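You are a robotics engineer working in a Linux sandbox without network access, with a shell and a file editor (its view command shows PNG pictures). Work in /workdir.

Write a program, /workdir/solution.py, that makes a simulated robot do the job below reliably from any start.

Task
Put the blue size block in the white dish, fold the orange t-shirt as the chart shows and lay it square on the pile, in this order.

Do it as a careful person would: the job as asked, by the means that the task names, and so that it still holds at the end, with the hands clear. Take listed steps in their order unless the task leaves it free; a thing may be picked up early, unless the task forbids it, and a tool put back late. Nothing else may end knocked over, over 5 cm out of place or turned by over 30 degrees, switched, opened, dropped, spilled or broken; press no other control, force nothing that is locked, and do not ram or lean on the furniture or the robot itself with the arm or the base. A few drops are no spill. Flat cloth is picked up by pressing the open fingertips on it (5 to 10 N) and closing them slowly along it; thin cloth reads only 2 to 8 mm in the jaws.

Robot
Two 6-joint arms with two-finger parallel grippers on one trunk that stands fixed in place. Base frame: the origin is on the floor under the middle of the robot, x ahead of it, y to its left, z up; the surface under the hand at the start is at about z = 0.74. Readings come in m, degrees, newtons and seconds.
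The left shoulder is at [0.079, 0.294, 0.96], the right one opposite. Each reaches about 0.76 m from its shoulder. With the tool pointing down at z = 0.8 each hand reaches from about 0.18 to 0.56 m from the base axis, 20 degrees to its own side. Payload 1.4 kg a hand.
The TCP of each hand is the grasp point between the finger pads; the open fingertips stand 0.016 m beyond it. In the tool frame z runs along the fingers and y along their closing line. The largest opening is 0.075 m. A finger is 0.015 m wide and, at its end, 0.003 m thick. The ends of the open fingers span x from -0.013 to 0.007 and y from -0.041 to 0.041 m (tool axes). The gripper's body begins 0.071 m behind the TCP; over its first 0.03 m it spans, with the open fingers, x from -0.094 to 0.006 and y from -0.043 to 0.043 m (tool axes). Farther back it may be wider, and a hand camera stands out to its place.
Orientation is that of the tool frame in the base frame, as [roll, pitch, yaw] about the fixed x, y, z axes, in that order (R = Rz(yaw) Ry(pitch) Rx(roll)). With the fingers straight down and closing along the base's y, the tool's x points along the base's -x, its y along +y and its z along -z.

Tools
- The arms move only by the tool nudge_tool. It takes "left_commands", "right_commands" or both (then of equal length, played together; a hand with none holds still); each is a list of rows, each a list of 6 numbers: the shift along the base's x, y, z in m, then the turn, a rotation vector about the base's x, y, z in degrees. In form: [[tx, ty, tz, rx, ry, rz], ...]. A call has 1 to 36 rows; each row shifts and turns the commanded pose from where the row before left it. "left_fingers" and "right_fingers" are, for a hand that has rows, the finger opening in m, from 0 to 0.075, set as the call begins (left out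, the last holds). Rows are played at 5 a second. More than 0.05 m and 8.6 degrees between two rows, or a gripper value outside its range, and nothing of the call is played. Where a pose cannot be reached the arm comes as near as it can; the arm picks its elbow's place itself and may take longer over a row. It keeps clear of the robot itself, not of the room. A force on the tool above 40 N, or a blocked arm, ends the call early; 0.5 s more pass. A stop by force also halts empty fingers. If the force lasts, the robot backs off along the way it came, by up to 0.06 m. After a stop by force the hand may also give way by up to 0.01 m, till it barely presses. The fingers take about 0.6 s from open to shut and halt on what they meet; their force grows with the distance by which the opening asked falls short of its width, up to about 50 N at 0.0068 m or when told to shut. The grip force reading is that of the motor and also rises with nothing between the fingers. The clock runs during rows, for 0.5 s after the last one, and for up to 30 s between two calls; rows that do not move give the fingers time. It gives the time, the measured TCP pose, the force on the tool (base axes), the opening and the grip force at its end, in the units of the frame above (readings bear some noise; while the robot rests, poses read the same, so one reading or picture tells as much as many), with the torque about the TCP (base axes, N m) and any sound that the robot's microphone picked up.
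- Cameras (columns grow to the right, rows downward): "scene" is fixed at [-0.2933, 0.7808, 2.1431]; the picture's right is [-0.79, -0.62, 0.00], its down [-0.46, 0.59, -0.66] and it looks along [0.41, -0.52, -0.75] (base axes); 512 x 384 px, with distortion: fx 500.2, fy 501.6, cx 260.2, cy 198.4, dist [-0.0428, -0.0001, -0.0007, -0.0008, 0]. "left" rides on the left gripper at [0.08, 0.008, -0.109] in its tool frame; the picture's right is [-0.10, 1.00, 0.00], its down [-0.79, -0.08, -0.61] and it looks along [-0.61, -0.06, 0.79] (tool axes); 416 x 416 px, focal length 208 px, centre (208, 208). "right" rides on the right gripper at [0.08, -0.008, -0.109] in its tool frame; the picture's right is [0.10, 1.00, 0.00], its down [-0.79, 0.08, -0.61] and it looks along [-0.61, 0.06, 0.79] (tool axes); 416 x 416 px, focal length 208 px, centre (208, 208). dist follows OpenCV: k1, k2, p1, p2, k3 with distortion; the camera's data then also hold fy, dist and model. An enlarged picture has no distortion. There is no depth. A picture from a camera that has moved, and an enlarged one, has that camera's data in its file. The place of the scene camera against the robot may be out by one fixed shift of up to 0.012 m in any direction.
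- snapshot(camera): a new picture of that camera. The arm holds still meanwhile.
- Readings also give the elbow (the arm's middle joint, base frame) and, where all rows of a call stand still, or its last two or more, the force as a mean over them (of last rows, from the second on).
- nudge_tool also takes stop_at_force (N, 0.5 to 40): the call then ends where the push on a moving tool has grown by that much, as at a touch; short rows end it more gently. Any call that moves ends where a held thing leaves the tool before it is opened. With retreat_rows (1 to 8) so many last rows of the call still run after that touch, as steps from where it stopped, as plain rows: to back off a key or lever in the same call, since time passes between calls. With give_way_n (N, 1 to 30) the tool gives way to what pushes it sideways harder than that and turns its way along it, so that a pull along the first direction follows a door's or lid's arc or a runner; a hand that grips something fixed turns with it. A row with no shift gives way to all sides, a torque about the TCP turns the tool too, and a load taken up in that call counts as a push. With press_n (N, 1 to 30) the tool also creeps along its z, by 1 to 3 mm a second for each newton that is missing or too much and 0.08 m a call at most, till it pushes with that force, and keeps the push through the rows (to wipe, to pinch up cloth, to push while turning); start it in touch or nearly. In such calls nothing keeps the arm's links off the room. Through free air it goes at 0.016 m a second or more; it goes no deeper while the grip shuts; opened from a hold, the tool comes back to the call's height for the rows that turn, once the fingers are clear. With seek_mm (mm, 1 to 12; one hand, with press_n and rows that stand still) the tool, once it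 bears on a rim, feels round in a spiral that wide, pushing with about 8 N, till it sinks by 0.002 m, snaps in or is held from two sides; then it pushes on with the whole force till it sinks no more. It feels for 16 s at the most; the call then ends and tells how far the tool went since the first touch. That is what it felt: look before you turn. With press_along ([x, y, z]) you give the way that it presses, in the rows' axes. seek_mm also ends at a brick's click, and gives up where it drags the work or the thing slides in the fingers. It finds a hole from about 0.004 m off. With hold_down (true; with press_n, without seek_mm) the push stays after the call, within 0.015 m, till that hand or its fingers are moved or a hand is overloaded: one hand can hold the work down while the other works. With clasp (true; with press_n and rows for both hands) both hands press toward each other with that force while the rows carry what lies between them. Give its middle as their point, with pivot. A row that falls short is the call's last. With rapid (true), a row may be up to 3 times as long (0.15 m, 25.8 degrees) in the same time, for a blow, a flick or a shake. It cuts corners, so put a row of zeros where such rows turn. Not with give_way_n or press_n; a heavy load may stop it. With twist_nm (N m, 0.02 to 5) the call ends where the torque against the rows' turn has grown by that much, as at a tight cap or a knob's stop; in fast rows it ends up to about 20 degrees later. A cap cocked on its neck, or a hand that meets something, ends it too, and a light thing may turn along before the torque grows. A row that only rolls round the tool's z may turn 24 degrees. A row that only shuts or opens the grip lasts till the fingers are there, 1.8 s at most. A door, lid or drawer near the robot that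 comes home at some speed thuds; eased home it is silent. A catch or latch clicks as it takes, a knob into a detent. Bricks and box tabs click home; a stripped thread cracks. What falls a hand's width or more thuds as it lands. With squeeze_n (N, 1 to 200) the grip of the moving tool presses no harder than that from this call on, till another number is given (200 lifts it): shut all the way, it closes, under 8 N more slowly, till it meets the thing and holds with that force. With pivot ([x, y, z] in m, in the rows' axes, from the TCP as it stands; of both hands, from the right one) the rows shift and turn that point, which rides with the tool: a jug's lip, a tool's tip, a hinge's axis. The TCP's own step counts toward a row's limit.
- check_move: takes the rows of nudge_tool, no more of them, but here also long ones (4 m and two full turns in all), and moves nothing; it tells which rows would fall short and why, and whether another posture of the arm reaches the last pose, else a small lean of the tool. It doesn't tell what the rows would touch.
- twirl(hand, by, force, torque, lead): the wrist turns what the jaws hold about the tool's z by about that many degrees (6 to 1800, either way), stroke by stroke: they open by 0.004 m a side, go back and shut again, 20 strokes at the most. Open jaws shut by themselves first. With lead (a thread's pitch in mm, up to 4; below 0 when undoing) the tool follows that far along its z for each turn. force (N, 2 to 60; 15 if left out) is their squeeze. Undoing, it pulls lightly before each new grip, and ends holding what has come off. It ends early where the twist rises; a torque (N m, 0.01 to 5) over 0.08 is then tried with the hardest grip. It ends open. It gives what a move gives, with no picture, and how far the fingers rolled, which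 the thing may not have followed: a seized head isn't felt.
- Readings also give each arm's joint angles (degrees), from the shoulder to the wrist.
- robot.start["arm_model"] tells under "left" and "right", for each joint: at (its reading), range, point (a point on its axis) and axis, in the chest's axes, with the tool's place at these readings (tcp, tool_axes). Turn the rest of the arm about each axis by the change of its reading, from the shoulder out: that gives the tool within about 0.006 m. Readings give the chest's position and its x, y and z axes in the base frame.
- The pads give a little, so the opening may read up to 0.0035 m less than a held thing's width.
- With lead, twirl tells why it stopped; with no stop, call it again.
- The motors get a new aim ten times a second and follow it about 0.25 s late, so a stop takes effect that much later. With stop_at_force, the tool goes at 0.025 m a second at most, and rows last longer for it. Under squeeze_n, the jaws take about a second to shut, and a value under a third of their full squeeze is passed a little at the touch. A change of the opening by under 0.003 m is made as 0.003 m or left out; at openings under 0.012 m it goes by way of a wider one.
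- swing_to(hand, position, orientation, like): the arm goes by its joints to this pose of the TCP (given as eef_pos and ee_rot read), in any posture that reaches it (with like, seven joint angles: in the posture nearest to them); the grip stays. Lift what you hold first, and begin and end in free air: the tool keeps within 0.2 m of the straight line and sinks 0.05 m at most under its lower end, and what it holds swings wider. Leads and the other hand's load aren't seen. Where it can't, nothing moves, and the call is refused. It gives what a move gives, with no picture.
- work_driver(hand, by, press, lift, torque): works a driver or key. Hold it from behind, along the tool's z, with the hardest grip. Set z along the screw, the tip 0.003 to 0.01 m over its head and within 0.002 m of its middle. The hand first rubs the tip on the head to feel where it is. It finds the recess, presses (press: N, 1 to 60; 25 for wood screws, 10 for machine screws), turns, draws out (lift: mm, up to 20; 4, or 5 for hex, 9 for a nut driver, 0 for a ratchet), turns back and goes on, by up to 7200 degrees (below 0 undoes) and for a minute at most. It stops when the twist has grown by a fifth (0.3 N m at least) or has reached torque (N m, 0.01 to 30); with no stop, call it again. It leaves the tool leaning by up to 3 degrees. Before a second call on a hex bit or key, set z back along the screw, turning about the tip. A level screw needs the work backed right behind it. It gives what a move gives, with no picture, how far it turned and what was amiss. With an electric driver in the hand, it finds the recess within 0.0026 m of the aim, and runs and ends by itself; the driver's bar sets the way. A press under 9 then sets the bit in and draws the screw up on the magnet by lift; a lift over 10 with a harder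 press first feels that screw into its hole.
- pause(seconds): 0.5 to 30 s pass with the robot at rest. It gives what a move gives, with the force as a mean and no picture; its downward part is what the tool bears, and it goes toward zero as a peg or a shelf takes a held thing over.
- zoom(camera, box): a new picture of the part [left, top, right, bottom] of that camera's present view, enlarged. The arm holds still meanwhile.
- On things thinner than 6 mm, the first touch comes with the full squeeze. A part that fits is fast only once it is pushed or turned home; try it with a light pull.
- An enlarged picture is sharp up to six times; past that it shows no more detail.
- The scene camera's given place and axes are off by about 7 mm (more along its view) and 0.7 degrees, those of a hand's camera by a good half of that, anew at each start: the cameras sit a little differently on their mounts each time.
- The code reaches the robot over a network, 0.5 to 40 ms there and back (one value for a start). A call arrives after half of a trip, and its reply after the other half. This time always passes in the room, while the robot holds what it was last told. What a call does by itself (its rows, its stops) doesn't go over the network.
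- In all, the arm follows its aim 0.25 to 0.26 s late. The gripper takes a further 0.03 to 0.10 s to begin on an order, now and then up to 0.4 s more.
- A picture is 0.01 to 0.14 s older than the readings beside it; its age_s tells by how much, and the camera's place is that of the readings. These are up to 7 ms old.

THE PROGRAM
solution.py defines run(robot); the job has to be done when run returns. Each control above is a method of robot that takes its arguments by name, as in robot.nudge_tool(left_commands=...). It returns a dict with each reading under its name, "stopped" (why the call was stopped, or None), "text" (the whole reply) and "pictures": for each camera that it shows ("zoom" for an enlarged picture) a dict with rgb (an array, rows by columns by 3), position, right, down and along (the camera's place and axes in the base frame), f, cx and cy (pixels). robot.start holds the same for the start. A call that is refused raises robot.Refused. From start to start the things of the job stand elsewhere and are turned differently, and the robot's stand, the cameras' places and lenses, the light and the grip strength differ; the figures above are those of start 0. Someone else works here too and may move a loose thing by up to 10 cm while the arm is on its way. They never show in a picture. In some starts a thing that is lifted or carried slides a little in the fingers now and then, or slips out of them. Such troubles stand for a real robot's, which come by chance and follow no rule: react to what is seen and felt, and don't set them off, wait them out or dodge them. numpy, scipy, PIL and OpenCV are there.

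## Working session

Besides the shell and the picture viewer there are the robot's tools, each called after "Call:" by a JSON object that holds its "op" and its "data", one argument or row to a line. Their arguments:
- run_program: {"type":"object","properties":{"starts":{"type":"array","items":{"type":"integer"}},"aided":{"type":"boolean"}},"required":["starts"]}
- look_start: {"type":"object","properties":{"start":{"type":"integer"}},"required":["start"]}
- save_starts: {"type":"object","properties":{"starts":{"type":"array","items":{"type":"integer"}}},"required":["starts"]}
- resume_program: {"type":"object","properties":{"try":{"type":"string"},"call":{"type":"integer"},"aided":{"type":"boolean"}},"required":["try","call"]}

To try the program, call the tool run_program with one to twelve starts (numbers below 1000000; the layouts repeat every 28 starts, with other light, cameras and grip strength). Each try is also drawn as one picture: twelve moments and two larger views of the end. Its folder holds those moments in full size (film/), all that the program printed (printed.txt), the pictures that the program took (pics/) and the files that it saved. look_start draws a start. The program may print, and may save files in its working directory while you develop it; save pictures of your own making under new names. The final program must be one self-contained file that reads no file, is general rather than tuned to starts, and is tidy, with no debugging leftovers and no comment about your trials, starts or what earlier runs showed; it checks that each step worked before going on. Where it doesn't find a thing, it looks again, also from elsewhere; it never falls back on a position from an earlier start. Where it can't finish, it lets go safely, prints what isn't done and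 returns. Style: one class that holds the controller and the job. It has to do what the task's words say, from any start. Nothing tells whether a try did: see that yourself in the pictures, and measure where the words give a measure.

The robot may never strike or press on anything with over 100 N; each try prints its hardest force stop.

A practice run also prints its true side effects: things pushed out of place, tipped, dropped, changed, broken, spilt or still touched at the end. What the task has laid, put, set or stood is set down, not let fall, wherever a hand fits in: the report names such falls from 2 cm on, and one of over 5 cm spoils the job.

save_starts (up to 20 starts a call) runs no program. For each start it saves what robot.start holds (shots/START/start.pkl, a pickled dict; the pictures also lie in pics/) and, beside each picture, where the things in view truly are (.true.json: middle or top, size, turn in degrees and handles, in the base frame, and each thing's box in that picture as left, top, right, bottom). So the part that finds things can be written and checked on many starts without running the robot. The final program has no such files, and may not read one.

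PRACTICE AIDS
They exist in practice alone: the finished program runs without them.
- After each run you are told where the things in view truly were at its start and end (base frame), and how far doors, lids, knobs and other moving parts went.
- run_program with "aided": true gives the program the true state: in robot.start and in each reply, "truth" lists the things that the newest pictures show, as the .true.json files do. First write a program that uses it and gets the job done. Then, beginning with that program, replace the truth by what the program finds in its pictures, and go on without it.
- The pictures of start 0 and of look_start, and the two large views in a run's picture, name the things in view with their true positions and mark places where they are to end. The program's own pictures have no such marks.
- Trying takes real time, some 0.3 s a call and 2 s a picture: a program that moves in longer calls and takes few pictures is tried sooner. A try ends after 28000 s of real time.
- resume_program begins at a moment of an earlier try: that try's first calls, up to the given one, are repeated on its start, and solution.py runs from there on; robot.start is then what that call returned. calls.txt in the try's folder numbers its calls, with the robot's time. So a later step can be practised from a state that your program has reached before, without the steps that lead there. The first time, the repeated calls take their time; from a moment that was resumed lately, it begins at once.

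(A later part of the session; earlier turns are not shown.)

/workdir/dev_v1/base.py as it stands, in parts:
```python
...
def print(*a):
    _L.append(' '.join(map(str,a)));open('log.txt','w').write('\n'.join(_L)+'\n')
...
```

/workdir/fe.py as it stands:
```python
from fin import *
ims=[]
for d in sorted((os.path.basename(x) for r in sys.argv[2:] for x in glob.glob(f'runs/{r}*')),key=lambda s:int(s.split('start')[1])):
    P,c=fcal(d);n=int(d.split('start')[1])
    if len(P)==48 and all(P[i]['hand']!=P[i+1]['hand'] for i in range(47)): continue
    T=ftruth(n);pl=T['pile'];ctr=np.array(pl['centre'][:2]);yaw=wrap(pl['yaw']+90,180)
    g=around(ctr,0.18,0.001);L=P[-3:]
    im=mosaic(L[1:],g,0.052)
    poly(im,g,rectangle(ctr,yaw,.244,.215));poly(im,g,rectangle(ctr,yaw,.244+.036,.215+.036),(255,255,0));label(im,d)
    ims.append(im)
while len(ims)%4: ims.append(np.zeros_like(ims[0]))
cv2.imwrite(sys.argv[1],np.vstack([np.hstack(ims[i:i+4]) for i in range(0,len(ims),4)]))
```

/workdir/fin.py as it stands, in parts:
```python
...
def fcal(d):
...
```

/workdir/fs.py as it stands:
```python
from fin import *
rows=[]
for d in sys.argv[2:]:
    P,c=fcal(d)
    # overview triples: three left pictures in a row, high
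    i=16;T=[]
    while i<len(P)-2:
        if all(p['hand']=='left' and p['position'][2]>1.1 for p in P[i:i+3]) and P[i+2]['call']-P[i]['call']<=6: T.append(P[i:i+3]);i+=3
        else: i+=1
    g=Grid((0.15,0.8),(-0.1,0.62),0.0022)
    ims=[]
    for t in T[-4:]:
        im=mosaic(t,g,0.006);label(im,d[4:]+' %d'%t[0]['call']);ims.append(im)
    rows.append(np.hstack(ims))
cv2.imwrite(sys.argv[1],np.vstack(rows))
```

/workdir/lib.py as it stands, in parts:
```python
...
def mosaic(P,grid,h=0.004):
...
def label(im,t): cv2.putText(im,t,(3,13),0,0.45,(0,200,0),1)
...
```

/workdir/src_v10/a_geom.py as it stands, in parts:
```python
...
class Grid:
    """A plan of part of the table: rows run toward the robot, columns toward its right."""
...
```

Call:
{"op": "run_program", "data": {
  "starts": [225,229,230,232,233,235,236,238,241,242,244,247]
}}

```text
start 225: the program ran to its end; ended at 310 s after 174 calls; force stops 0; side effects: none; picture: runs/053_start225/film.png
truly, at the start (base frame, m): blue size block middle [0.288, -0.155, 0.791], turned -68.0 degrees; white dish top [0.55, -0.18, 0.744], turned -90.0 degrees; orange t-shirt middle [0.417, 0.228, 0.762], its own corners (two of the hem, then the upper outer ends) [[0.369, 0.227, 0.746], [0.388, 0.233, 0.741], [0.457, 0.159, 0.741], [0.332, 0.35, 0.744]], the middle of its top edge [0.494, 0.273, 0.742], 21% lying open; folded orange t-shirt middle [0.322, -0.149, 0.771], turned -73.0 degrees; folded orange t-shirt middle [0.331, -0.136, 0.75], turned -76.0 degrees; white dish middle [0.55, -0.18, 0.751], turned -90.0 degrees
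truly, at the end (base frame, m): blue size block middle [0.548, -0.179, 0.754], turned -87.0 degrees; white dish top [0.55, -0.18, 0.744], turned -90.0 degrees; orange t-shirt middle [0.318, -0.152, 0.798], its own corners (two of the hem, then the upper outer ends) [[0.401, -0.098, 0.792], [0.433, -0.174, 0.786], [0.332, -0.14, 0.801], [0.362, -0.094, 0.804]], the middle of its top edge [0.438, -0.119, 0.78], 27% lying open; folded orange t-shirt middle [0.322, -0.149, 0.771], turned -73.0 degrees; folded orange t-shirt middle [0.331, -0.136, 0.75], turned -76.0 degrees; white dish middle [0.55, -0.18, 0.751], turned -90.0 degrees

start 229: the program ran to its end; ended at 319 s after 184 calls; force stops 0; side effects: none; picture: runs/053_start229/film.png
truly, at the start (base frame, m): blue size block middle [0.279, -0.148, 0.791], turned -89.0 degrees; white dish top [0.54, -0.167, 0.744], turned -98.0 degrees; orange t-shirt middle [0.307, 0.169, 0.762], its own corners (two of the hem, then the upper outer ends) [[0.26, 0.161, 0.746], [0.278, 0.171, 0.741], [0.358, 0.107, 0.741], [0.206, 0.278, 0.743]], the middle of its top edge [0.376, 0.226, 0.742], 21% lying open; folded orange t-shirt middle [0.313, -0.154, 0.771], turned -94.0 degrees; folded orange t-shirt middle [0.323, -0.154, 0.75], turned -96.0 degrees; white dish middle [0.54, -0.167, 0.751], turned -98.0 degrees
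truly, at the end (base frame, m): blue size block middle [0.537, -0.164, 0.754], turned -99.0 degrees; white dish top [0.54, -0.167, 0.744], turned -98.0 degrees; orange t-shirt middle [0.307, -0.151, 0.797], its own corners (two of the hem, then the upper outer ends) [[0.389, -0.088, 0.796], [0.412, -0.234, 0.788], [0.343, -0.127, 0.809], [0.36, -0.135, 0.793]], the middle of its top edge [0.436, -0.155, 0.779], 27% lying open; folded orange t-shirt middle [0.313, -0.154, 0.771], turned -94.0 degrees; folded orange t-shirt middle [0.323, -0.154, 0.75], turned -96.0 degrees; white dish middle [0.54, -0.167, 0.751], turned -98.0 degrees

start 230: the program ran to its end; ended at 324 s after 178 calls; force stops 0; side effects: none; picture: runs/053_start230/film.png
truly, at the start (base frame, m): blue size block middle [0.356, -0.117, 0.791], turned -87.0 degrees; white dish top [0.623, -0.213, 0.744], turned -68.0 degrees; orange t-shirt middle [0.477, 0.188, 0.762], its own corners (two of the hem, then the upper outer ends) [[0.43, 0.191, 0.746], [0.449, 0.196, 0.741], [0.511, 0.116, 0.741], [0.404, 0.317, 0.743]], the middle of its top edge [0.558, 0.226, 0.742], 21% lying open; folded orange t-shirt middle [0.39, -0.121, 0.771], turned -92.0 degrees; folded orange t-shirt middle [0.399, -0.12, 0.75], turned -95.0 degrees
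truly, at the end (base frame, m): blue size block middle [0.618, -0.212, 0.754], turned -71.0 degrees; white dish top [0.623, -0.213, 0.744], turned -68.0 degrees; orange t-shirt middle [0.384, -0.116, 0.797], its own corners (two of the hem, then the upper outer ends) [[0.491, -0.092, 0.788], [0.462, -0.183, 0.784], [0.424, -0.116, 0.791], [0.432, -0.025, 0.791]], the middle of its top edge [0.515, -0.123, 0.778], 28% lying open; folded orange t-shirt middle [0.39, -0.121, 0.771], turned -92.0 degrees; folded orange t-shirt middle [0.399, -0.12, 0.75], turned -95.0 degrees; white dish middle [0.623, -0.213, 0.751], turned -68.0 degrees; yellow cloth middle [0.478, 0.718, 0.757], its own corners [[0.558, 0.797, 0.743], [0.541, 0.756, 0.743], [0.387, 0.66, 0.743], [0.402, 0.802, 0.743]], 35% lying open

start 232: the program ran to its end; ended at 334 s after 188 calls; force stops 0; side effects: none; picture: runs/053_start232/film.png
truly, at the start (base frame, m): blue size block middle [0.314, -0.212, 0.791], turned -95.0 degrees; white dish top [0.596, -0.114, 0.744], turned -90.0 degrees; orange t-shirt middle [0.48, 0.174, 0.762], its own corners (two of the hem, then the upper outer ends) [[0.437, 0.193, 0.746], [0.457, 0.191, 0.741], [0.487, 0.094, 0.741], [0.457, 0.32, 0.743]], the middle of its top edge [0.569, 0.181, 0.742], 21% lying open; folded orange t-shirt middle [0.348, -0.222, 0.771], turned -100.0 degrees; folded orange t-shirt middle [0.357, -0.226, 0.75], turned -103.0 degrees; white dish middle [0.596, -0.114, 0.751], turned -90.0 degrees
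truly, at the end (base frame, m): blue size block middle [0.598, -0.125, 0.754], turned -90.0 degrees; white dish top [0.596, -0.114, 0.744], turned -90.0 degrees; orange t-shirt middle [0.337, -0.224, 0.797], its own corners (two of the hem, then the upper outer ends) [[0.443, -0.192, 0.785], [0.433, -0.289, 0.786], [0.367, -0.217, 0.802], [0.395, -0.219, 0.792]], the middle of its top edge [0.463, -0.268, 0.781], 29% lying open; folded orange t-shirt middle [0.348, -0.222, 0.771], turned -100.0 degrees; folded orange t-shirt middle [0.357, -0.226, 0.75], turned -103.0 degrees

start 233: the program ran to its end; ended at 396 s after 217 calls; force stops 0; side effects: none; picture: runs/053_start233/film.png
truly, at the start (base frame, m): blue size block middle [0.365, -0.237, 0.791], turned -83.0 degrees; white dish top [0.626, -0.211, 0.744], turned -81.0 degrees; orange t-shirt middle [0.509, 0.138, 0.762], its own corners (two of the hem, then the upper outer ends) [[0.462, 0.133, 0.746], [0.48, 0.141, 0.741], [0.556, 0.074, 0.741], [0.413, 0.252, 0.744]], the middle of its top edge [0.581, 0.191, 0.742], 21% lying open; folded orange t-shirt middle [0.399, -0.239, 0.771], turned -88.0 degrees; folded orange t-shirt middle [0.408, -0.234, 0.75], turned -91.0 degrees; white dish middle [0.626, -0.211, 0.751], turned -81.0 degrees
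truly, at the end (base frame, m): blue size block middle [0.623, -0.211, 0.754], turned -82.0 degrees; white dish top [0.626, -0.211, 0.744], turned -81.0 degrees; orange t-shirt middle [0.375, -0.232, 0.797], its own corners (two of the hem, then the upper outer ends) [[0.447, -0.169, 0.802], [0.462, -0.278, 0.785], [0.412, -0.222, 0.806], [0.425, -0.197, 0.793]], the middle of its top edge [0.521, -0.224, 0.783], 29% lying open; folded orange t-shirt middle [0.399, -0.239, 0.771], turned -88.0 degrees; folded orange t-shirt middle [0.408, -0.234, 0.75], turned -91.0 degrees; white dish middle [0.626, -0.211, 0.751], turned -81.0 degrees

start 235: the program ran to its end; ended at 311 s after 176 calls; force stops 0; side effects: none; picture: runs/053_start235/film.png
truly, at the start (base frame, m): blue size block middle [0.346, -0.208, 0.791], turned -54.0 degrees; white dish top [0.608, -0.232, 0.744], turned -96.0 degrees; orange t-shirt middle [0.44, 0.139, 0.762], its own corners (two of the hem, then the upper outer ends) [[0.396, 0.122, 0.746], [0.412, 0.134, 0.741], [0.503, 0.09, 0.741], [0.318, 0.224, 0.743]], the middle of its top edge [0.496, 0.209, 0.742], 21% lying open; folded orange t-shirt middle [0.378, -0.193, 0.771], turned -59.0 degrees; folded orange t-shirt middle [0.383, -0.184, 0.75], turned -61.0 degrees; white dish middle [0.608, -0.232, 0.751], turned -96.0 degrees
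truly, at the end (base frame, m): blue size block middle [0.61, -0.227, 0.754], turned -96.0 degrees; white dish top [0.608, -0.232, 0.744], turned -96.0 degrees; orange t-shirt middle [0.367, -0.194, 0.796], its own corners (two of the hem, then the upper outer ends) [[0.44, -0.119, 0.793], [0.483, -0.178, 0.788], [0.397, -0.169, 0.786], [0.387, -0.118, 0.79]], the middle of its top edge [0.483, -0.135, 0.781], 29% lying open; folded orange t-shirt middle [0.378, -0.193, 0.771], turned -59.0 degrees; folded orange t-shirt middle [0.383, -0.184, 0.75], turned -61.0 degrees; yellow cloth middle [0.429, 0.663, 0.756], its own corners [[0.508, 0.746, 0.743], [0.491, 0.706, 0.743], [0.34, 0.597, 0.743], [0.352, 0.752, 0.743]], 39% lying open; white dish middle [0.608, -0.232, 0.751], turned -96.0 degrees

start 236: the program ran to its end; ended at 330 s after 184 calls; force stops 0; side effects: none; picture: runs/053_start236/film.png
truly, at the start (base frame, m): blue size block middle [0.275, -0.171, 0.791], turned -87.0 degrees; white dish top [0.532, -0.239, 0.744], turned -92.0 degrees; orange t-shirt middle [0.327, 0.162, 0.762], its own corners (two of the hem, then the upper outer ends) [[0.28, 0.156, 0.746], [0.298, 0.164, 0.741], [0.376, 0.099, 0.741], [0.228, 0.273, 0.743]], the middle of its top edge [0.397, 0.217, 0.742], 21% lying open; folded orange t-shirt middle [0.31, -0.176, 0.771], turned -92.0 degrees; folded orange t-shirt middle [0.319, -0.175, 0.75], turned -95.0 degrees; white dish middle [0.532, -0.239, 0.751], turned -92.0 degrees; folding chart middle [0.727, -0.112, 0.873], turned -96.0 degrees
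truly, at the end (base frame, m): blue size block middle [0.529, -0.234, 0.754], turned -94.0 degrees; white dish top [0.532, -0.239, 0.744], turned -92.0 degrees; orange t-shirt middle [0.308, -0.174, 0.795], its own corners (two of the hem, then the upper outer ends) [[0.415, -0.149, 0.79], [0.414, -0.238, 0.787], [0.342, -0.166, 0.792], [0.374, -0.121, 0.794]], the middle of its top edge [0.431, -0.188, 0.778], 28% lying open; folded orange t-shirt middle [0.31, -0.176, 0.771], turned -92.0 degrees; folded orange t-shirt middle [0.319, -0.175, 0.75], turned -95.0 degrees; white dish middle [0.532, -0.239, 0.751], turned -92.0 degrees

start 238: the program ran to its end; ended at 326 s after 180 calls; force stops 0; side effects: none; picture: runs/053_start238/film.png
truly, at the start (base frame, m): blue size block middle [0.316, -0.182, 0.791], turned -73.0 degrees; white dish top [0.6, -0.139, 0.744], turned -77.0 degrees; orange t-shirt middle [0.345, 0.167, 0.762], its own corners (two of the hem, then the upper outer ends) [[0.3, 0.18, 0.746], [0.319, 0.181, 0.741], [0.363, 0.089, 0.741], [0.301, 0.309, 0.743]], the middle of its top edge [0.432, 0.187, 0.742], 21% lying open; folded orange t-shirt middle [0.351, -0.178, 0.771], turned -77.0 degrees; folded orange t-shirt middle [0.361, -0.165, 0.75], turned -80.0 degrees; white dish middle [0.6, -0.139, 0.751], turned -77.0 degrees
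truly, at the end (base frame, m): blue size block middle [0.597, -0.136, 0.754], turned -78.0 degrees; white dish top [0.6, -0.139, 0.744], turned -77.0 degrees; orange t-shirt middle [0.339, -0.189, 0.797], its own corners (two of the hem, then the upper outer ends) [[0.414, -0.113, 0.783], [0.45, -0.207, 0.786], [0.359, -0.165, 0.791], [0.395, -0.148, 0.803]], the middle of its top edge [0.472, -0.173, 0.783], 30% lying open; folded orange t-shirt middle [0.351, -0.178, 0.771], turned -77.0 degrees; folded orange t-shirt middle [0.361, -0.165, 0.75], turned -80.0 degrees

start 241: the program ran to its end; ended at 314 s after 176 calls; force stops 0; side effects: none; picture: runs/053_start241/film.png
truly, at the start (base frame, m): blue size block middle [0.333, -0.216, 0.791], turned -101.0 degrees; white dish top [0.594, -0.245, 0.744], turned -91.0 degrees; orange t-shirt middle [0.348, 0.181, 0.762], its own corners (two of the hem, then the upper outer ends) [[0.301, 0.179, 0.746], [0.319, 0.186, 0.741], [0.39, 0.113, 0.741], [0.262, 0.302, 0.744]], the middle of its top edge [0.424, 0.227, 0.742], 21% lying open; folded orange t-shirt middle [0.365, -0.229, 0.771], turned -106.0 degrees; folded orange t-shirt middle [0.375, -0.23, 0.75], turned -108.0 degrees; white dish middle [0.594, -0.245, 0.751], turned -91.0 degrees
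truly, at the end (base frame, m): blue size block middle [0.594, -0.239, 0.754], turned -91.0 degrees; white dish top [0.594, -0.245, 0.744], turned -91.0 degrees; orange t-shirt middle [0.361, -0.229, 0.798], its own corners (two of the hem, then the upper outer ends) [[0.469, -0.223, 0.791], [0.446, -0.262, 0.795], [0.38, -0.207, 0.805], [0.442, -0.202, 0.8]], the middle of its top edge [0.481, -0.27, 0.777], 27% lying open; folded orange t-shirt middle [0.365, -0.229, 0.771], turned -106.0 degrees; folded orange t-shirt middle [0.375, -0.23, 0.75], turned -108.0 degrees; white dish middle [0.594, -0.245, 0.751], turned -91.0 degrees

start 242: the program ran to its end; ended at 336 s after 184 calls; force stops 0; side effects: none; picture: runs/053_start242/film.png
truly, at the start (base frame, m): blue size block middle [0.427, -0.051, 0.791], turned -102.0 degrees; white dish top [0.7, -0.203, 0.744], turned -91.0 degrees; orange t-shirt middle [0.532, 0.275, 0.762], its own corners (two of the hem, then the upper outer ends) [[0.488, 0.257, 0.746], [0.504, 0.269, 0.741], [0.595, 0.225, 0.741], [0.409, 0.358, 0.743]], the middle of its top edge [0.587, 0.345, 0.742], 21% lying open; folded orange t-shirt middle [0.459, -0.064, 0.771], turned -106.0 degrees; folded orange t-shirt middle [0.469, -0.064, 0.75], turned -109.0 degrees
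truly, at the end (base frame, m): blue size block middle [0.697, -0.201, 0.754], turned -90.0 degrees; orange t-shirt middle [0.446, -0.07, 0.798], its own corners (two of the hem, then the upper outer ends) [[0.571, -0.059, 0.784], [0.525, -0.119, 0.787], [0.443, -0.098, 0.811], [0.506, -0.08, 0.796]], the middle of its top edge [0.573, -0.117, 0.78], 28% lying open; folded orange t-shirt middle [0.459, -0.064, 0.771], turned -106.0 degrees; folded orange t-shirt middle [0.469, -0.064, 0.75], turned -109.0 degrees; white dish middle [0.7, -0.203, 0.751], turned -91.0 degrees

start 244: the program ran to its end; ended at 331 s after 185 calls; force stops 0; side effects: none; picture: runs/053_start244/film.png
truly, at the start (base frame, m): blue size block middle [0.384, -0.099, 0.791], turned -66.0 degrees; white dish top [0.657, -0.152, 0.744], turned -90.0 degrees; orange t-shirt middle [0.521, 0.248, 0.762], its own corners (two of the hem, then the upper outer ends) [[0.474, 0.252, 0.746], [0.493, 0.256, 0.741], [0.554, 0.175, 0.741], [0.45, 0.378, 0.743]], the middle of its top edge [0.602, 0.285, 0.742], 21% lying open; folded orange t-shirt middle [0.418, -0.091, 0.771], turned -70.0 degrees; folded orange t-shirt middle [0.427, -0.079, 0.75], turned -73.0 degrees
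truly, at the end (base frame, m): blue size block middle [0.655, -0.15, 0.754], turned -90.0 degrees; white dish top [0.657, -0.152, 0.744], turned -90.0 degrees; orange t-shirt middle [0.407, -0.092, 0.798], its own corners (two of the hem, then the upper outer ends) [[0.476, -0.008, 0.791], [0.539, -0.111, 0.783], [0.437, -0.066, 0.806], [0.432, -0.044, 0.794]], the middle of its top edge [0.524, -0.037, 0.783], 27% lying open; folded orange t-shirt middle [0.418, -0.091, 0.771], turned -70.0 degrees; folded orange t-shirt middle [0.427, -0.079, 0.75], turned -73.0 degrees; white dish middle [0.657, -0.152, 0.751], turned -90.0 degrees

start 247: the program ran to its end; ended at 335 s after 196 calls; force stops 0; side effects: none; picture: runs/053_start247/film.png
truly, at the start (base frame, m): blue size block middle [0.341, -0.214, 0.791], turned -86.0 degrees; white dish top [0.593, -0.216, 0.744], turned -96.0 degrees; orange t-shirt middle [0.398, 0.174, 0.762], its own corners (two of the hem, then the upper outer ends) [[0.351, 0.167, 0.746], [0.369, 0.176, 0.741], [0.446, 0.11, 0.741], [0.3, 0.285, 0.743]], the middle of its top edge [0.469, 0.228, 0.742], 21% lying open; folded orange t-shirt middle [0.375, -0.218, 0.771], turned -91.0 degrees; folded orange t-shirt middle [0.384, -0.216, 0.75], turned -94.0 degrees; white dish middle [0.593, -0.216, 0.751], turned -96.0 degrees
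truly, at the end (base frame, m): blue size block middle [0.591, -0.209, 0.754], turned -96.0 degrees; white dish top [0.593, -0.216, 0.744], turned -96.0 degrees; orange t-shirt middle [0.359, -0.214, 0.796], its own corners (two of the hem, then the upper outer ends) [[0.471, -0.138, 0.79], [0.477, -0.29, 0.787], [0.374, -0.191, 0.8], [0.419, -0.2, 0.794]], the middle of its top edge [0.483, -0.24, 0.783], 29% lying open; folded orange t-shirt middle [0.375, -0.218, 0.771], turned -91.0 degrees; folded orange t-shirt middle [0.384, -0.216, 0.75], turned -94.0 degrees; white dish middle [0.593, -0.216, 0.751], turned -96.0 degrees
```

Call:
{"op": "save_starts", "data": {
  "starts": [225,229,230,232,233,235,236,238,241,242,244,247]
}}

```text
shots/225: start.pkl, pics/000_scene.true.json, pics/000_right.true.json, pics/000_left.true.json
shots/229: start.pkl, pics/000_scene.true.json, pics/000_right.true.json, pics/000_left.true.json
shots/230: start.pkl, pics/000_scene.true.json, pics/000_right.true.json, pics/000_left.true.json
shots/232: start.pkl, pics/000_scene.true.json, pics/000_right.true.json, pics/000_left.true.json
shots/233: start.pkl, pics/000_scene.true.json, pics/000_right.true.json, pics/000_left.true.json
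shots/235: start.pkl, pics/000_scene.true.json, pics/000_right.true.json, pics/000_left.true.json
shots/236: start.pkl, pics/000_scene.true.json, pics/000_right.true.json, pics/000_left.true.json
shots/238: start.pkl, pics/000_scene.true.json, pics/000_right.true.json, pics/000_left.true.json
shots/241: start.pkl, pics/000_scene.true.json, pics/000_right.true.json, pics/000_left.true.json
shots/242: start.pkl, pics/000_scene.true.json, pics/000_right.true.json, pics/000_left.true.json
shots/244: start.pkl, pics/000_scene.true.json, pics/000_right.true.json, pics/000_left.true.json
shots/247: start.pkl, pics/000_scene.true.json, pics/000_right.true.json, pics/000_left.true.json
```

```bash
cd /workdir; for d in runs/053_*; do echo "$d: $(cat $d/printed.txt | head -3)"; done; cat > nk.py <<'E'
import numpy as np
D={225:([0.318,-0.152],[0.438,-0.119],[0.322,-0.149],-73),229:([0.307,-0.151],[0.436,-0.155],[0.313,-0.154],-94),230:([0.384,-0.116],[0.515,-0.123],[0.39,-0.121],-92),
232:([0.337,-0.224],[0.463,-0.268],[0.348,-0.222],-100),233:([0.375,-0.232],[0.521,-0.224],[0.399,-0.239],-88),235:([0.367,-0.194],[0.483,-0.135],[0.378,-0.193],-59),
236:([0.308,-0.174],[0.431,-0.188],[0.31,-0.176],-92),238:([0.339,-0.189],[0.472,-0.173],[0.351,-0.178],-77),241:([0.361,-0.229],[0.481,-0.27],[0.365,-0.229],-106),
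242:([0.446,-0.07],[0.573,-0.117],[0.459,-0.064],-106),244:([0.407,-0.092],[0.524,-0.037],[0.418,-0.091],-70),247:([0.359,-0.214],[0.483,-0.24],[0.375,-0.218],-91)}
for n,(m,k,p,y) in D.items():
    a=np.radians(y);R=np.array([[np.cos(a),np.sin(a)],[-np.sin(a),np.cos(a)]])
    print(n,'mid',(1000*R@(np.array(m)-p)).round(),'neck',(1000*R@(np.array(k)-p)).round())
E
python3 nk.py; python3 fe.py v/a.png 053; python3 fy2.py 053
```

```text
runs/053_start225: 
runs/053_start229: 
runs/053_start230: 
runs/053_start232: 
runs/053_start233: 
runs/053_start235: 
runs/053_start236: 
runs/053_start238: 
runs/053_start241: 
runs/053_start242: 
runs/053_start244: 
runs/053_start247: 
225 mid [ 2. -5.] neck [  5. 120.]
229 mid [-3. -6.] neck [ -8. 123.]
230 mid [-5. -6.] neck [ -2. 125.]
232 mid [  4. -10.] neck [ 25. 121.]
233 mid [ -8. -24.] neck [-11. 122.]
235 mid [ -5. -10.] neck [  4. 120.]
236 mid [-2. -2.] neck [  8. 121.]
238 mid [  8. -14.] neck [ 22. 119.]
241 mid [ 1. -4.] neck [  7. 123.]
242 mid [  9. -11.] neck [ 20. 124.]
244 mid [ -3. -11.] neck [-14. 118.]
247 mid [ -4. -16.] neck [ 20. 108.]
1 225 edge 0.16 pile 0.322 -0.149 free -0.021 hem 0.050 yellow [0.35  0.728] ymin 0.642 room 0.592 moved [ 12. -15.] area 0.79
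5 229 edge 0.16 pile 0.313 -0.154 free -0.048 hem 0.042 yellow [0.353 0.725] ymin 0.642 room 0.600 moved [  9. -11.] area 0.82
6 230 edge 0.22 pile 0.390 -0.121 free -0.019 hem 0.051 yellow [0.452 0.718] ymin 0.638 room 0.587 moved [ 0. -0.] area 1.02
8 232 edge 0.17 pile 0.348 -0.222 free -0.105 hem 0.020 yellow [0.409 0.669] ymin 0.590 room 0.570 moved [  1. -12.] area 1.13
9 233 edge 0.22 pile 0.399 -0.239 free -0.137 hem 0.020 yellow [0.449 0.618] ymin 0.538 room 0.518 moved [-1. -5.] area 1.07
11 235 edge 0.17 pile 0.378 -0.193 free -0.049 hem 0.042 yellow [0.403 0.668] ymin 0.590 room 0.548 moved [-3. -7.] area 1.12
12 236 edge 0.16 pile 0.310 -0.176 free -0.074 hem 0.021 yellow [0.344 0.726] ymin 0.638 room 0.617 moved [ 23. -22.] area 0.62
14 238 edge 0.17 pile 0.351 -0.178 free -0.056 hem 0.039 yellow [0.41 0.67] ymin 0.590 room 0.551 moved [-3. -8.] area 1.09
17 241 edge 0.17 pile 0.365 -0.229 free -0.103 hem 0.020 yellow [0.406 0.671] ymin 0.590 room 0.570 moved [ 3. -3.] area 0.93
18 242 edge 0.27 pile 0.459 -0.064 free 0.062 hem 0.132 yellow [0.51 0.72] ymin 0.642 room 0.510 moved [ -7. -10.] area 1.11
20 244 edge 0.22 pile 0.418 -0.091 free 0.041 hem 0.111 yellow [0.46  0.724] ymin 0.642 room 0.531 moved [-3. -5.] area 1.07
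23 247 edge 0.17 pile 0.375 -0.218 free -0.118 hem 0.020 yellow [0.405 0.669] ymin 0.590 room 0.570 moved [ 2. -2.] area 0.95
```

View /workdir/v/a.png

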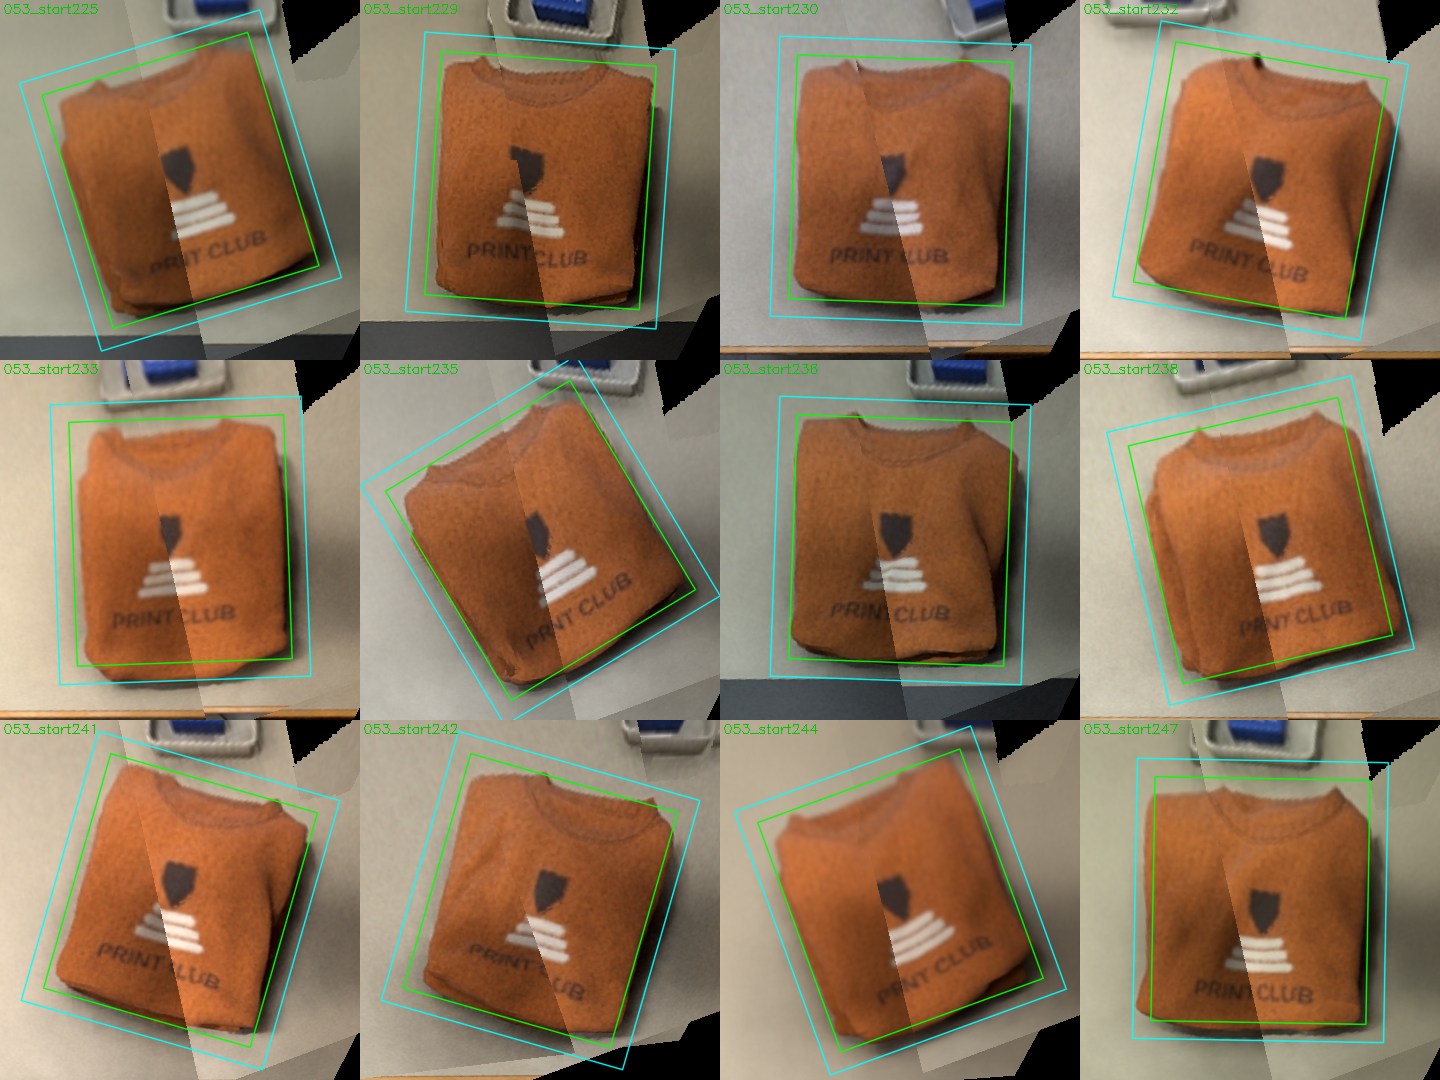

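```bash
cd /workdir && cat > fy3.py <<'E'
from fin import *
g=Grid((0.15,0.65),(0.5,0.95),0.002)
rows=[]
for d in sys.argv[2:]:
    A,c=fcal(d);P=[p for p in A[:16] if p['hand']=='left'];L=[p for p in A[22:] if p['hand']=='left' and p['position'][2]>1.1]
    a,b=mosaic(P,g,0.008),mosaic(L[-12:],g,0.008);label(a,d[4:]+' before');label(b,'after')
    rows.append(np.vstack([a,b]))
cv2.imwrite(sys.argv[1],np.hstack(rows))
E
python3 fy3.py v/c.png 053_start236 053_start225 053_start229 051_start221 051_start196; python3 fs.py v/b.png 053_start233 053_start247; python3 - <<'E'
import cv2,numpy as np,glob
ims=[]
for n in (233,247):
    f=sorted(glob.glob(f'/workdir/runs/053_start{n}/pics/*_right.png'))[-3:]
    ims.append(np.hstack([cv2.imread(x) for x in f]))
cv2.imwrite('/workdir/v/d.png',np.vstack(ims))
E
```

```text
(no output)
```

View /workdir/v/c.png

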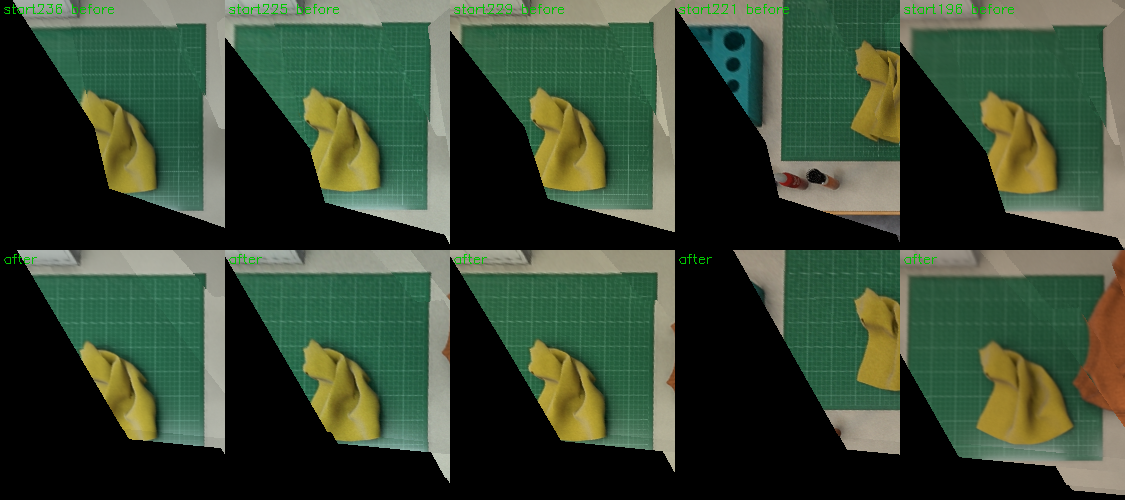

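View /workdir/v/b.png

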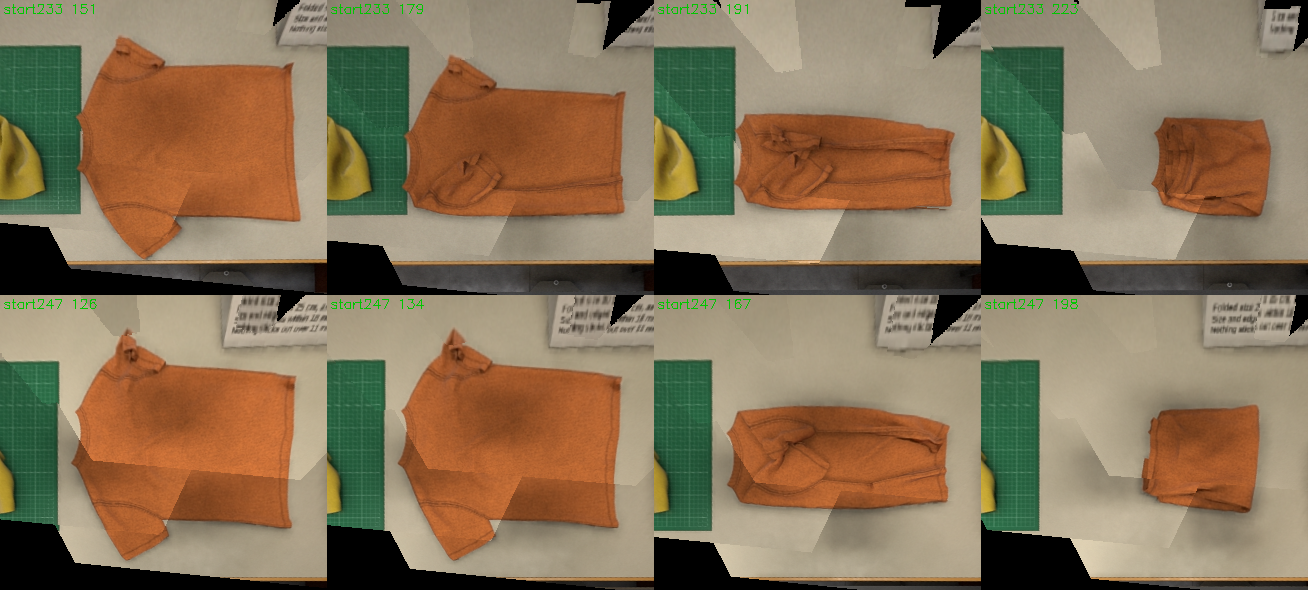

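View /workdir/v/d.png

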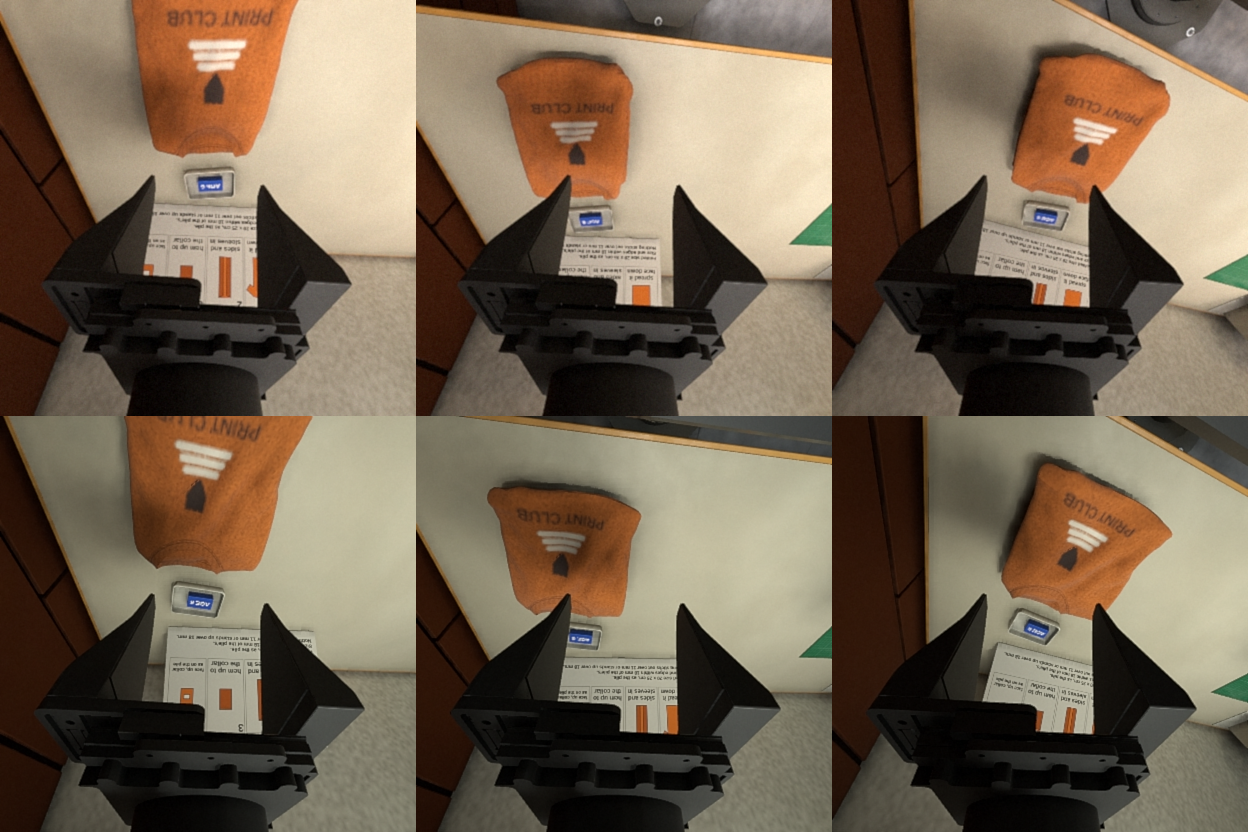

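```bash
cd /workdir && cmp solution.py runs/053_start247/solution.py && cmp solution.py runs/051_start198/solution.py && echo same-as-tested; grep -n -i -E "truth|open\(|pickle|debug|todo|trial|\bstart [0-9]|print\(" solution.py; grep -n "^class " solution.py; sed -n 30,258p solution.py
```

```text
same-as-tested
1314:            print(f"Not done: {', '.join(undone)} ({trouble}).")
198:class Grid:
321:class Frame:
565:class Trouble(Exception):
569:class ShirtFolder:
                  (0, -44, 0, -125, 32), (0, 30, 4, -128, 12), (0, 58, 5, -124, 12), (0, 85, 7, -120, 18),
                  (1, 0, 0, 7, 38), (1, -68, -9, 9, 27), (2, -61, 0, 59, 35), (2, 0, -6, 18, 46),
                  (3, -2, -7, -22, 47), (3, 4, 0, -67, 30), (3, -14, -3, -118, 28), (3, -12, 0, -170, 30),
                  (3, -26, -46, -208, 34), (4, -3, -10, -4, 53), (4, 2, -5, -48, 46), (4, 0, 0, -121, 40),
                  (4, 0, 0, -180, 41)], float)
RADII = BALLS[:, 4] / 1000
FORE, WRISTS = slice(0, 17), slice(4, 17)       # the balls up to the forearm, with and without the fingers
# Boxes, each as its centre, yaw and half sizes.
TRUNK = [((0.0, 0.0, 0.0), 0, (0.169, 0.435, 0.881)), ((0.0, 0.0, 0.0), 0, (0.08, 0.4, 0.95))]
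TABLE_TOP = ((0.5, 0.0, 0.0), 0, (1.0, 1.5, TABLE))
# How readily a tool gives way: in yaw, in the level of its fingertips, in its lean, and in place.
FREELY = np.r_[np.radians([25, 25, 25]), 0.001, 0.001, 0.001]
LEVEL = np.r_[np.radians([15, 4, 25]), 0.001, 0.001, 0.001]
DOWN = np.diag([-1.0, 1.0, -1.0])
CAMERA = np.array([0.08, 0.0, -0.125])         # a hand camera's place from the fingertips, in the tool's axes
# The open gripper as the left hand's camera sees it; the right one is its mirror image.
GRIPPER_OUTLINE = np.array([(46, 288), (98, 230), (145, 176), (165, 178), (172, 270), (260, 266),
                            (254, 170), (274, 166), (312, 206), (367, 240), (400, 295), (352, 350),
                            (352, 385), (300, 416), (140, 416), (92, 350)])


def unit(v):
    v = np.asarray(v, float)
    return v / (np.linalg.norm(v, axis=-1, keepdims=True) + 1e-12)


def heading(degrees):
    """The level unit vector at this angle from the base's x."""
    return np.array([np.cos(np.radians(degrees)), np.sin(np.radians(degrees))])


def bearing(v):
    return float(np.degrees(np.arctan2(v[1], v[0])))


def wrap(degrees, period=360.0):
    return (degrees + period / 2) % period - period / 2


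def at(xy, height):
    """The point this high over the table."""
    return np.array([xy[0], xy[1], TABLE + height])


def turn(vector):
    return Rotation.from_rotvec(vector).as_matrix()


def leaning(toward, degrees):
    """The turn that swings downward fingers out toward a bearing."""
    x, y = heading(toward)
    return turn(np.multiply.outer(np.radians(degrees), [y, -x, 0.0]))


def pointing(yaw, lean=0.0, toward=None):
    """Fingers down, closing across the bearing yaw, then leaned (toward yaw, unless told)."""
    return leaning(yaw if toward is None else toward, lean) @ turn(np.radians(yaw) * UP) @ DOWN


def shoulder(hand):
    return np.array([0.06, 0.3 * SIDE[hand], 0.96])


def outward(hand, place):
    """The bearing from an arm's shoulder to a place."""
    return bearing(np.asarray(place)[:2] - shoulder(hand)[:2])


def links(hand, q):
    """The origins and axes of tool, outer wrist, inner wrist, forearm and upper arm, for one posture or a stack."""
    side = SIDE[hand]
    q = np.moveaxis(np.asarray(q)[..., None], -2, 0)
    out = np.cos(q[0]) * [1, 0, 0] - side * np.sin(q[0]) * [0, 1, 0]
    across = np.cos(q[0]) * [0, 1, 0] + side * np.sin(q[0]) * [1, 0, 0]

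    def link(angle):
        return out * np.sin(angle) + UP * np.cos(angle)

    forearm, pitch = q[1] + q[2] - ELBOW_BEND, q[1] + q[2] + q[3]
    swing, roll = side * (q[4] - np.pi / 2), -side * q[5]
    z = link(pitch) * np.cos(swing) + across * np.sin(swing)
    x0, y0 = link(pitch + np.pi / 2), across * np.cos(swing) - link(pitch) * np.sin(swing)
    x, y = x0 * np.cos(roll) + y0 * np.sin(roll), y0 * np.cos(roll) - x0 * np.sin(roll)
    elbow = shoulder(hand) + SHOULDER_OUT * out + UPPER_ARM * link(q[1])
    inner = elbow + FOREARM * link(forearm)
    outer = inner + WRIST * link(pitch)
    axes = [(x, y, z), (x0, y0, z)] + [(link(angle + np.pi / 2), across, link(angle)) for angle in (pitch, forearm, q[1])]
    return (np.stack([outer + HAND * z + HAND_OFFSET * x, outer, inner, inner, elbow], axis=-2),
            np.stack([np.stack(three, axis=-1) for three in axes], axis=-3))


def forward_kinematics(hand, q):
    origins, axes = links(hand, q)
    return origins[0], axes[0]


def ball_centres(hand, q):
    origins, axes = links(hand, q)
    link = BALLS[:, 0].astype(int)
    offsets = BALLS[:, 1:4] * [1, SIDE[hand], 1] / 1000
    return origins[..., link, :] + np.einsum("...kij,kj->...ki", axes[..., link, :, :], offsets)


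def box_distance(points, centre, yaw, half):
    c, s = heading(yaw)
    beyond = np.abs((points - centre) @ [[c, -s, 0], [s, c, 0], [0, 0, 1]]) - half
    return np.linalg.norm(np.maximum(beyond, 0), axis=-1) + np.minimum(beyond.max(-1), 0)


def inverse_kinematics(hand, place, axes):
    """Joint angles for a stack of tool poses, and how far the wrist is from the bounds of its reach."""
    side, x, z = SIDE[hand], axes[..., 0], axes[..., 2]
    wrist = place - HAND * z - HAND_OFFSET * x - shoulder(hand)
    azimuth = np.arctan2(wrist[..., 1], wrist[..., 0])
    c, s = np.cos(azimuth), np.sin(azimuth)
    pitch = np.arctan2(z[..., 0] * c + z[..., 1] * s, z[..., 2]) % (2 * np.pi)
    radius = np.hypot(wrist[..., 0], wrist[..., 1])
    out, up = radius - SHOULDER_OUT - WRIST * np.sin(pitch), wrist[..., 2] - WRIST * np.cos(pitch)
    span = np.hypot(out, up)
    elbow = np.arccos(np.clip((span ** 2 - UPPER_ARM ** 2 - FOREARM ** 2) / (2 * UPPER_ARM * FOREARM), -1, 1))
    lift = np.arctan2(out, up) - np.arctan2(FOREARM * np.sin(elbow), UPPER_ARM + FOREARM * np.cos(elbow))
    x0 = np.stack([np.cos(pitch) * c, np.cos(pitch) * s, -np.sin(pitch)], axis=-1)
    roll = np.arctan2(-(x0 * axes[..., 1]).sum(-1), (x0 * x).sum(-1))
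    swing = np.arcsin(np.clip(z[..., 1] * c - z[..., 0] * s, -1, 1))
    q = np.stack([-side * azimuth, lift, elbow + ELBOW_BEND, pitch - lift - elbow - ELBOW_BEND,
                  np.pi / 2 + side * swing, -side * roll], axis=-1)
    return q, np.stack([UPPER_ARM + FOREARM - span, span - 0.09, radius - 0.06], axis=-1)


# ---------------------------------------------------------------- the cameras

def camera_axes(picture):
    return np.array([picture["right"], picture["down"], picture["along"]], float)


def project(picture, points):
    """Where points of the base frame show in a hand camera's picture."""
    seen = (np.asarray(points, float) - picture["position"]) @ camera_axes(picture).T
    depth = np.maximum(seen[..., 2:], 1e-3)
    return picture["f"] * seen[..., :2] / depth + [picture["cx"] - 0.5, picture["cy"] - 0.5]


def sight_lines(picture, pixels):
    """The directions, in the camera's own axes, in which it sees these pixels."""
    flat = (np.asarray(pixels, float) - [picture["cx"] - 0.5, picture["cy"] - 0.5]) / picture["f"]
    return unit(np.concatenate([flat, np.ones_like(flat[..., :1])], axis=-1))


def unproject(picture, pixels, height):
    """The places (x, y), this high over the table, that show at these pixels."""
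    rays = sight_lines(picture, pixels) @ camera_axes(picture)
    origin = np.asarray(picture["position"], float)
    return (origin + rays * (TABLE + height - origin[2]) / np.minimum(rays[..., 2:], -1e-3))[..., :2]


def free_view(picture):
    """The part of a hand camera's picture that is hidden neither by its gripper nor by the other arm."""
    mask = np.ones((416, 416), np.uint8)
    cv2.fillPoly(mask, [GRIPPER_OUTLINE.astype(np.int32)], 0)
    mask = mask[:, ::SIDE[picture["hand"]]].copy()
    for centre, radius in zip(picture.get("other_arm", []), RADII + 0.008):
        depth = (centre - picture["position"]) @ picture["along"]
        if depth > 1.5 * radius:
            spread = picture["f"] * radius * np.linalg.norm(centre - picture["position"]) / depth ** 2
            cv2.circle(mask, project(picture, centre).astype(int).tolist(), int(spread), 0, -1)
    return mask


class Grid:
    """A plan of part of the table: rows run toward the robot, columns toward its right."""

    def __init__(self, x, y, step):
        self.corner, self.step = np.array([x[1], y[1]]), step
        self.shape = (round((x[1] - x[0]) / step), round((y[1] - y[0]) / step))
        self.places = self.corner - step * np.moveaxis(np.indices(self.shape), 0, -1)

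    def place(self, pixels):
        return self.corner - self.step * np.asarray(pixels, float)[..., ::-1]

    def pixel(self, places):
        return ((self.corner - np.asarray(places, float)[..., :2]) / self.step)[..., ::-1]

    def warp(self, picture, image, height):
        """An image in the picture's own pixels, as it lies on a level plane this high over the table."""
        points = np.concatenate([self.places, np.full(self.shape + (1,), TABLE + height)], axis=-1)
        return cv2.remap(image, project(picture, points).astype(np.float32), None, cv2.INTER_LINEAR)

    def fill(self, outline):
        mask = np.zeros(self.shape, np.uint8)
        cv2.fillPoly(mask, [np.round(self.pixel(outline) * 16).astype(np.int32)], 1, shift=4)
        return mask > 0

    def read(self, image, places):
        pixels = self.pixel(places)
        return ndimage.map_coordinates(image, [pixels[..., 1], pixels[..., 0]], order=1, mode="nearest")

    def outline(self, mask):
        contours = cv2.findContours(mask.astype(np.uint8), cv2.RETR_EXTERNAL, cv2.CHAIN_APPROX_NONE)[0]
        return self.place(max(contours, key=cv2.contourArea)[:, 0])


def landmarks(picture):
    """Distinct spots of a picture, described as seen from above: pixels, rough places, descriptors."""
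    grid = Grid((0.1, 1.05), (-0.5, 0.8), 0.0016)
    grey = np.log(grid.warp(picture, picture["rgb"], 0.01).astype(np.float32).mean(2) + 12)
    grey = np.clip((grey - cv2.blur(grey, (61, 61))) * 130 + 128, 0, 255).astype(np.uint8)
    free = cv2.erode(grid.warp(picture, free_view(picture), 0.01), np.ones((13, 13), np.uint8))
    sift = cv2.SIFT_create(1200, contrastThreshold=0.02)
    spots = list({spot.pt: spot for spot in sift.detect(grey, free)}.values())
    if len(spots) < 3:
        return np.zeros((0, 2)), np.zeros((0, 2)), np.zeros((0, 128))
    for spot in spots:
        spot.angle = 0
    spots, looks = sift.compute(grey, spots)
    places = grid.place([spot.pt for spot in spots])
    pixels = project(picture, np.c_[places, np.full(len(places), TABLE + 0.01)])
    return pixels, places, np.sqrt(looks / (looks.sum(1, keepdims=True) + 1e-9))


def pair_landmarks(first, second):
    """The indices of the landmarks that two pictures have in common."""
    if min(len(first[0]), len(second[0])) < 3:
        return np.zeros(0, int), np.zeros(0, int)
    alike = first[2] @ second[2].T
    alike[np.linalg.norm(first[1][:, None] - second[1][None], axis=2) > 0.2] = 0
    best = alike.argmax(1)
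    runner_up, winner = np.sqrt(2 - 2 * np.minimum(np.sort(alike, 1)[:, -2:], 1)).T
    sure = (winner < 0.75 * runner_up) & (winner < 0.45) & (alike.argmax(0)[best] == np.arange(len(best)))
    return np.nonzero(sure)[0], best[sure]
```

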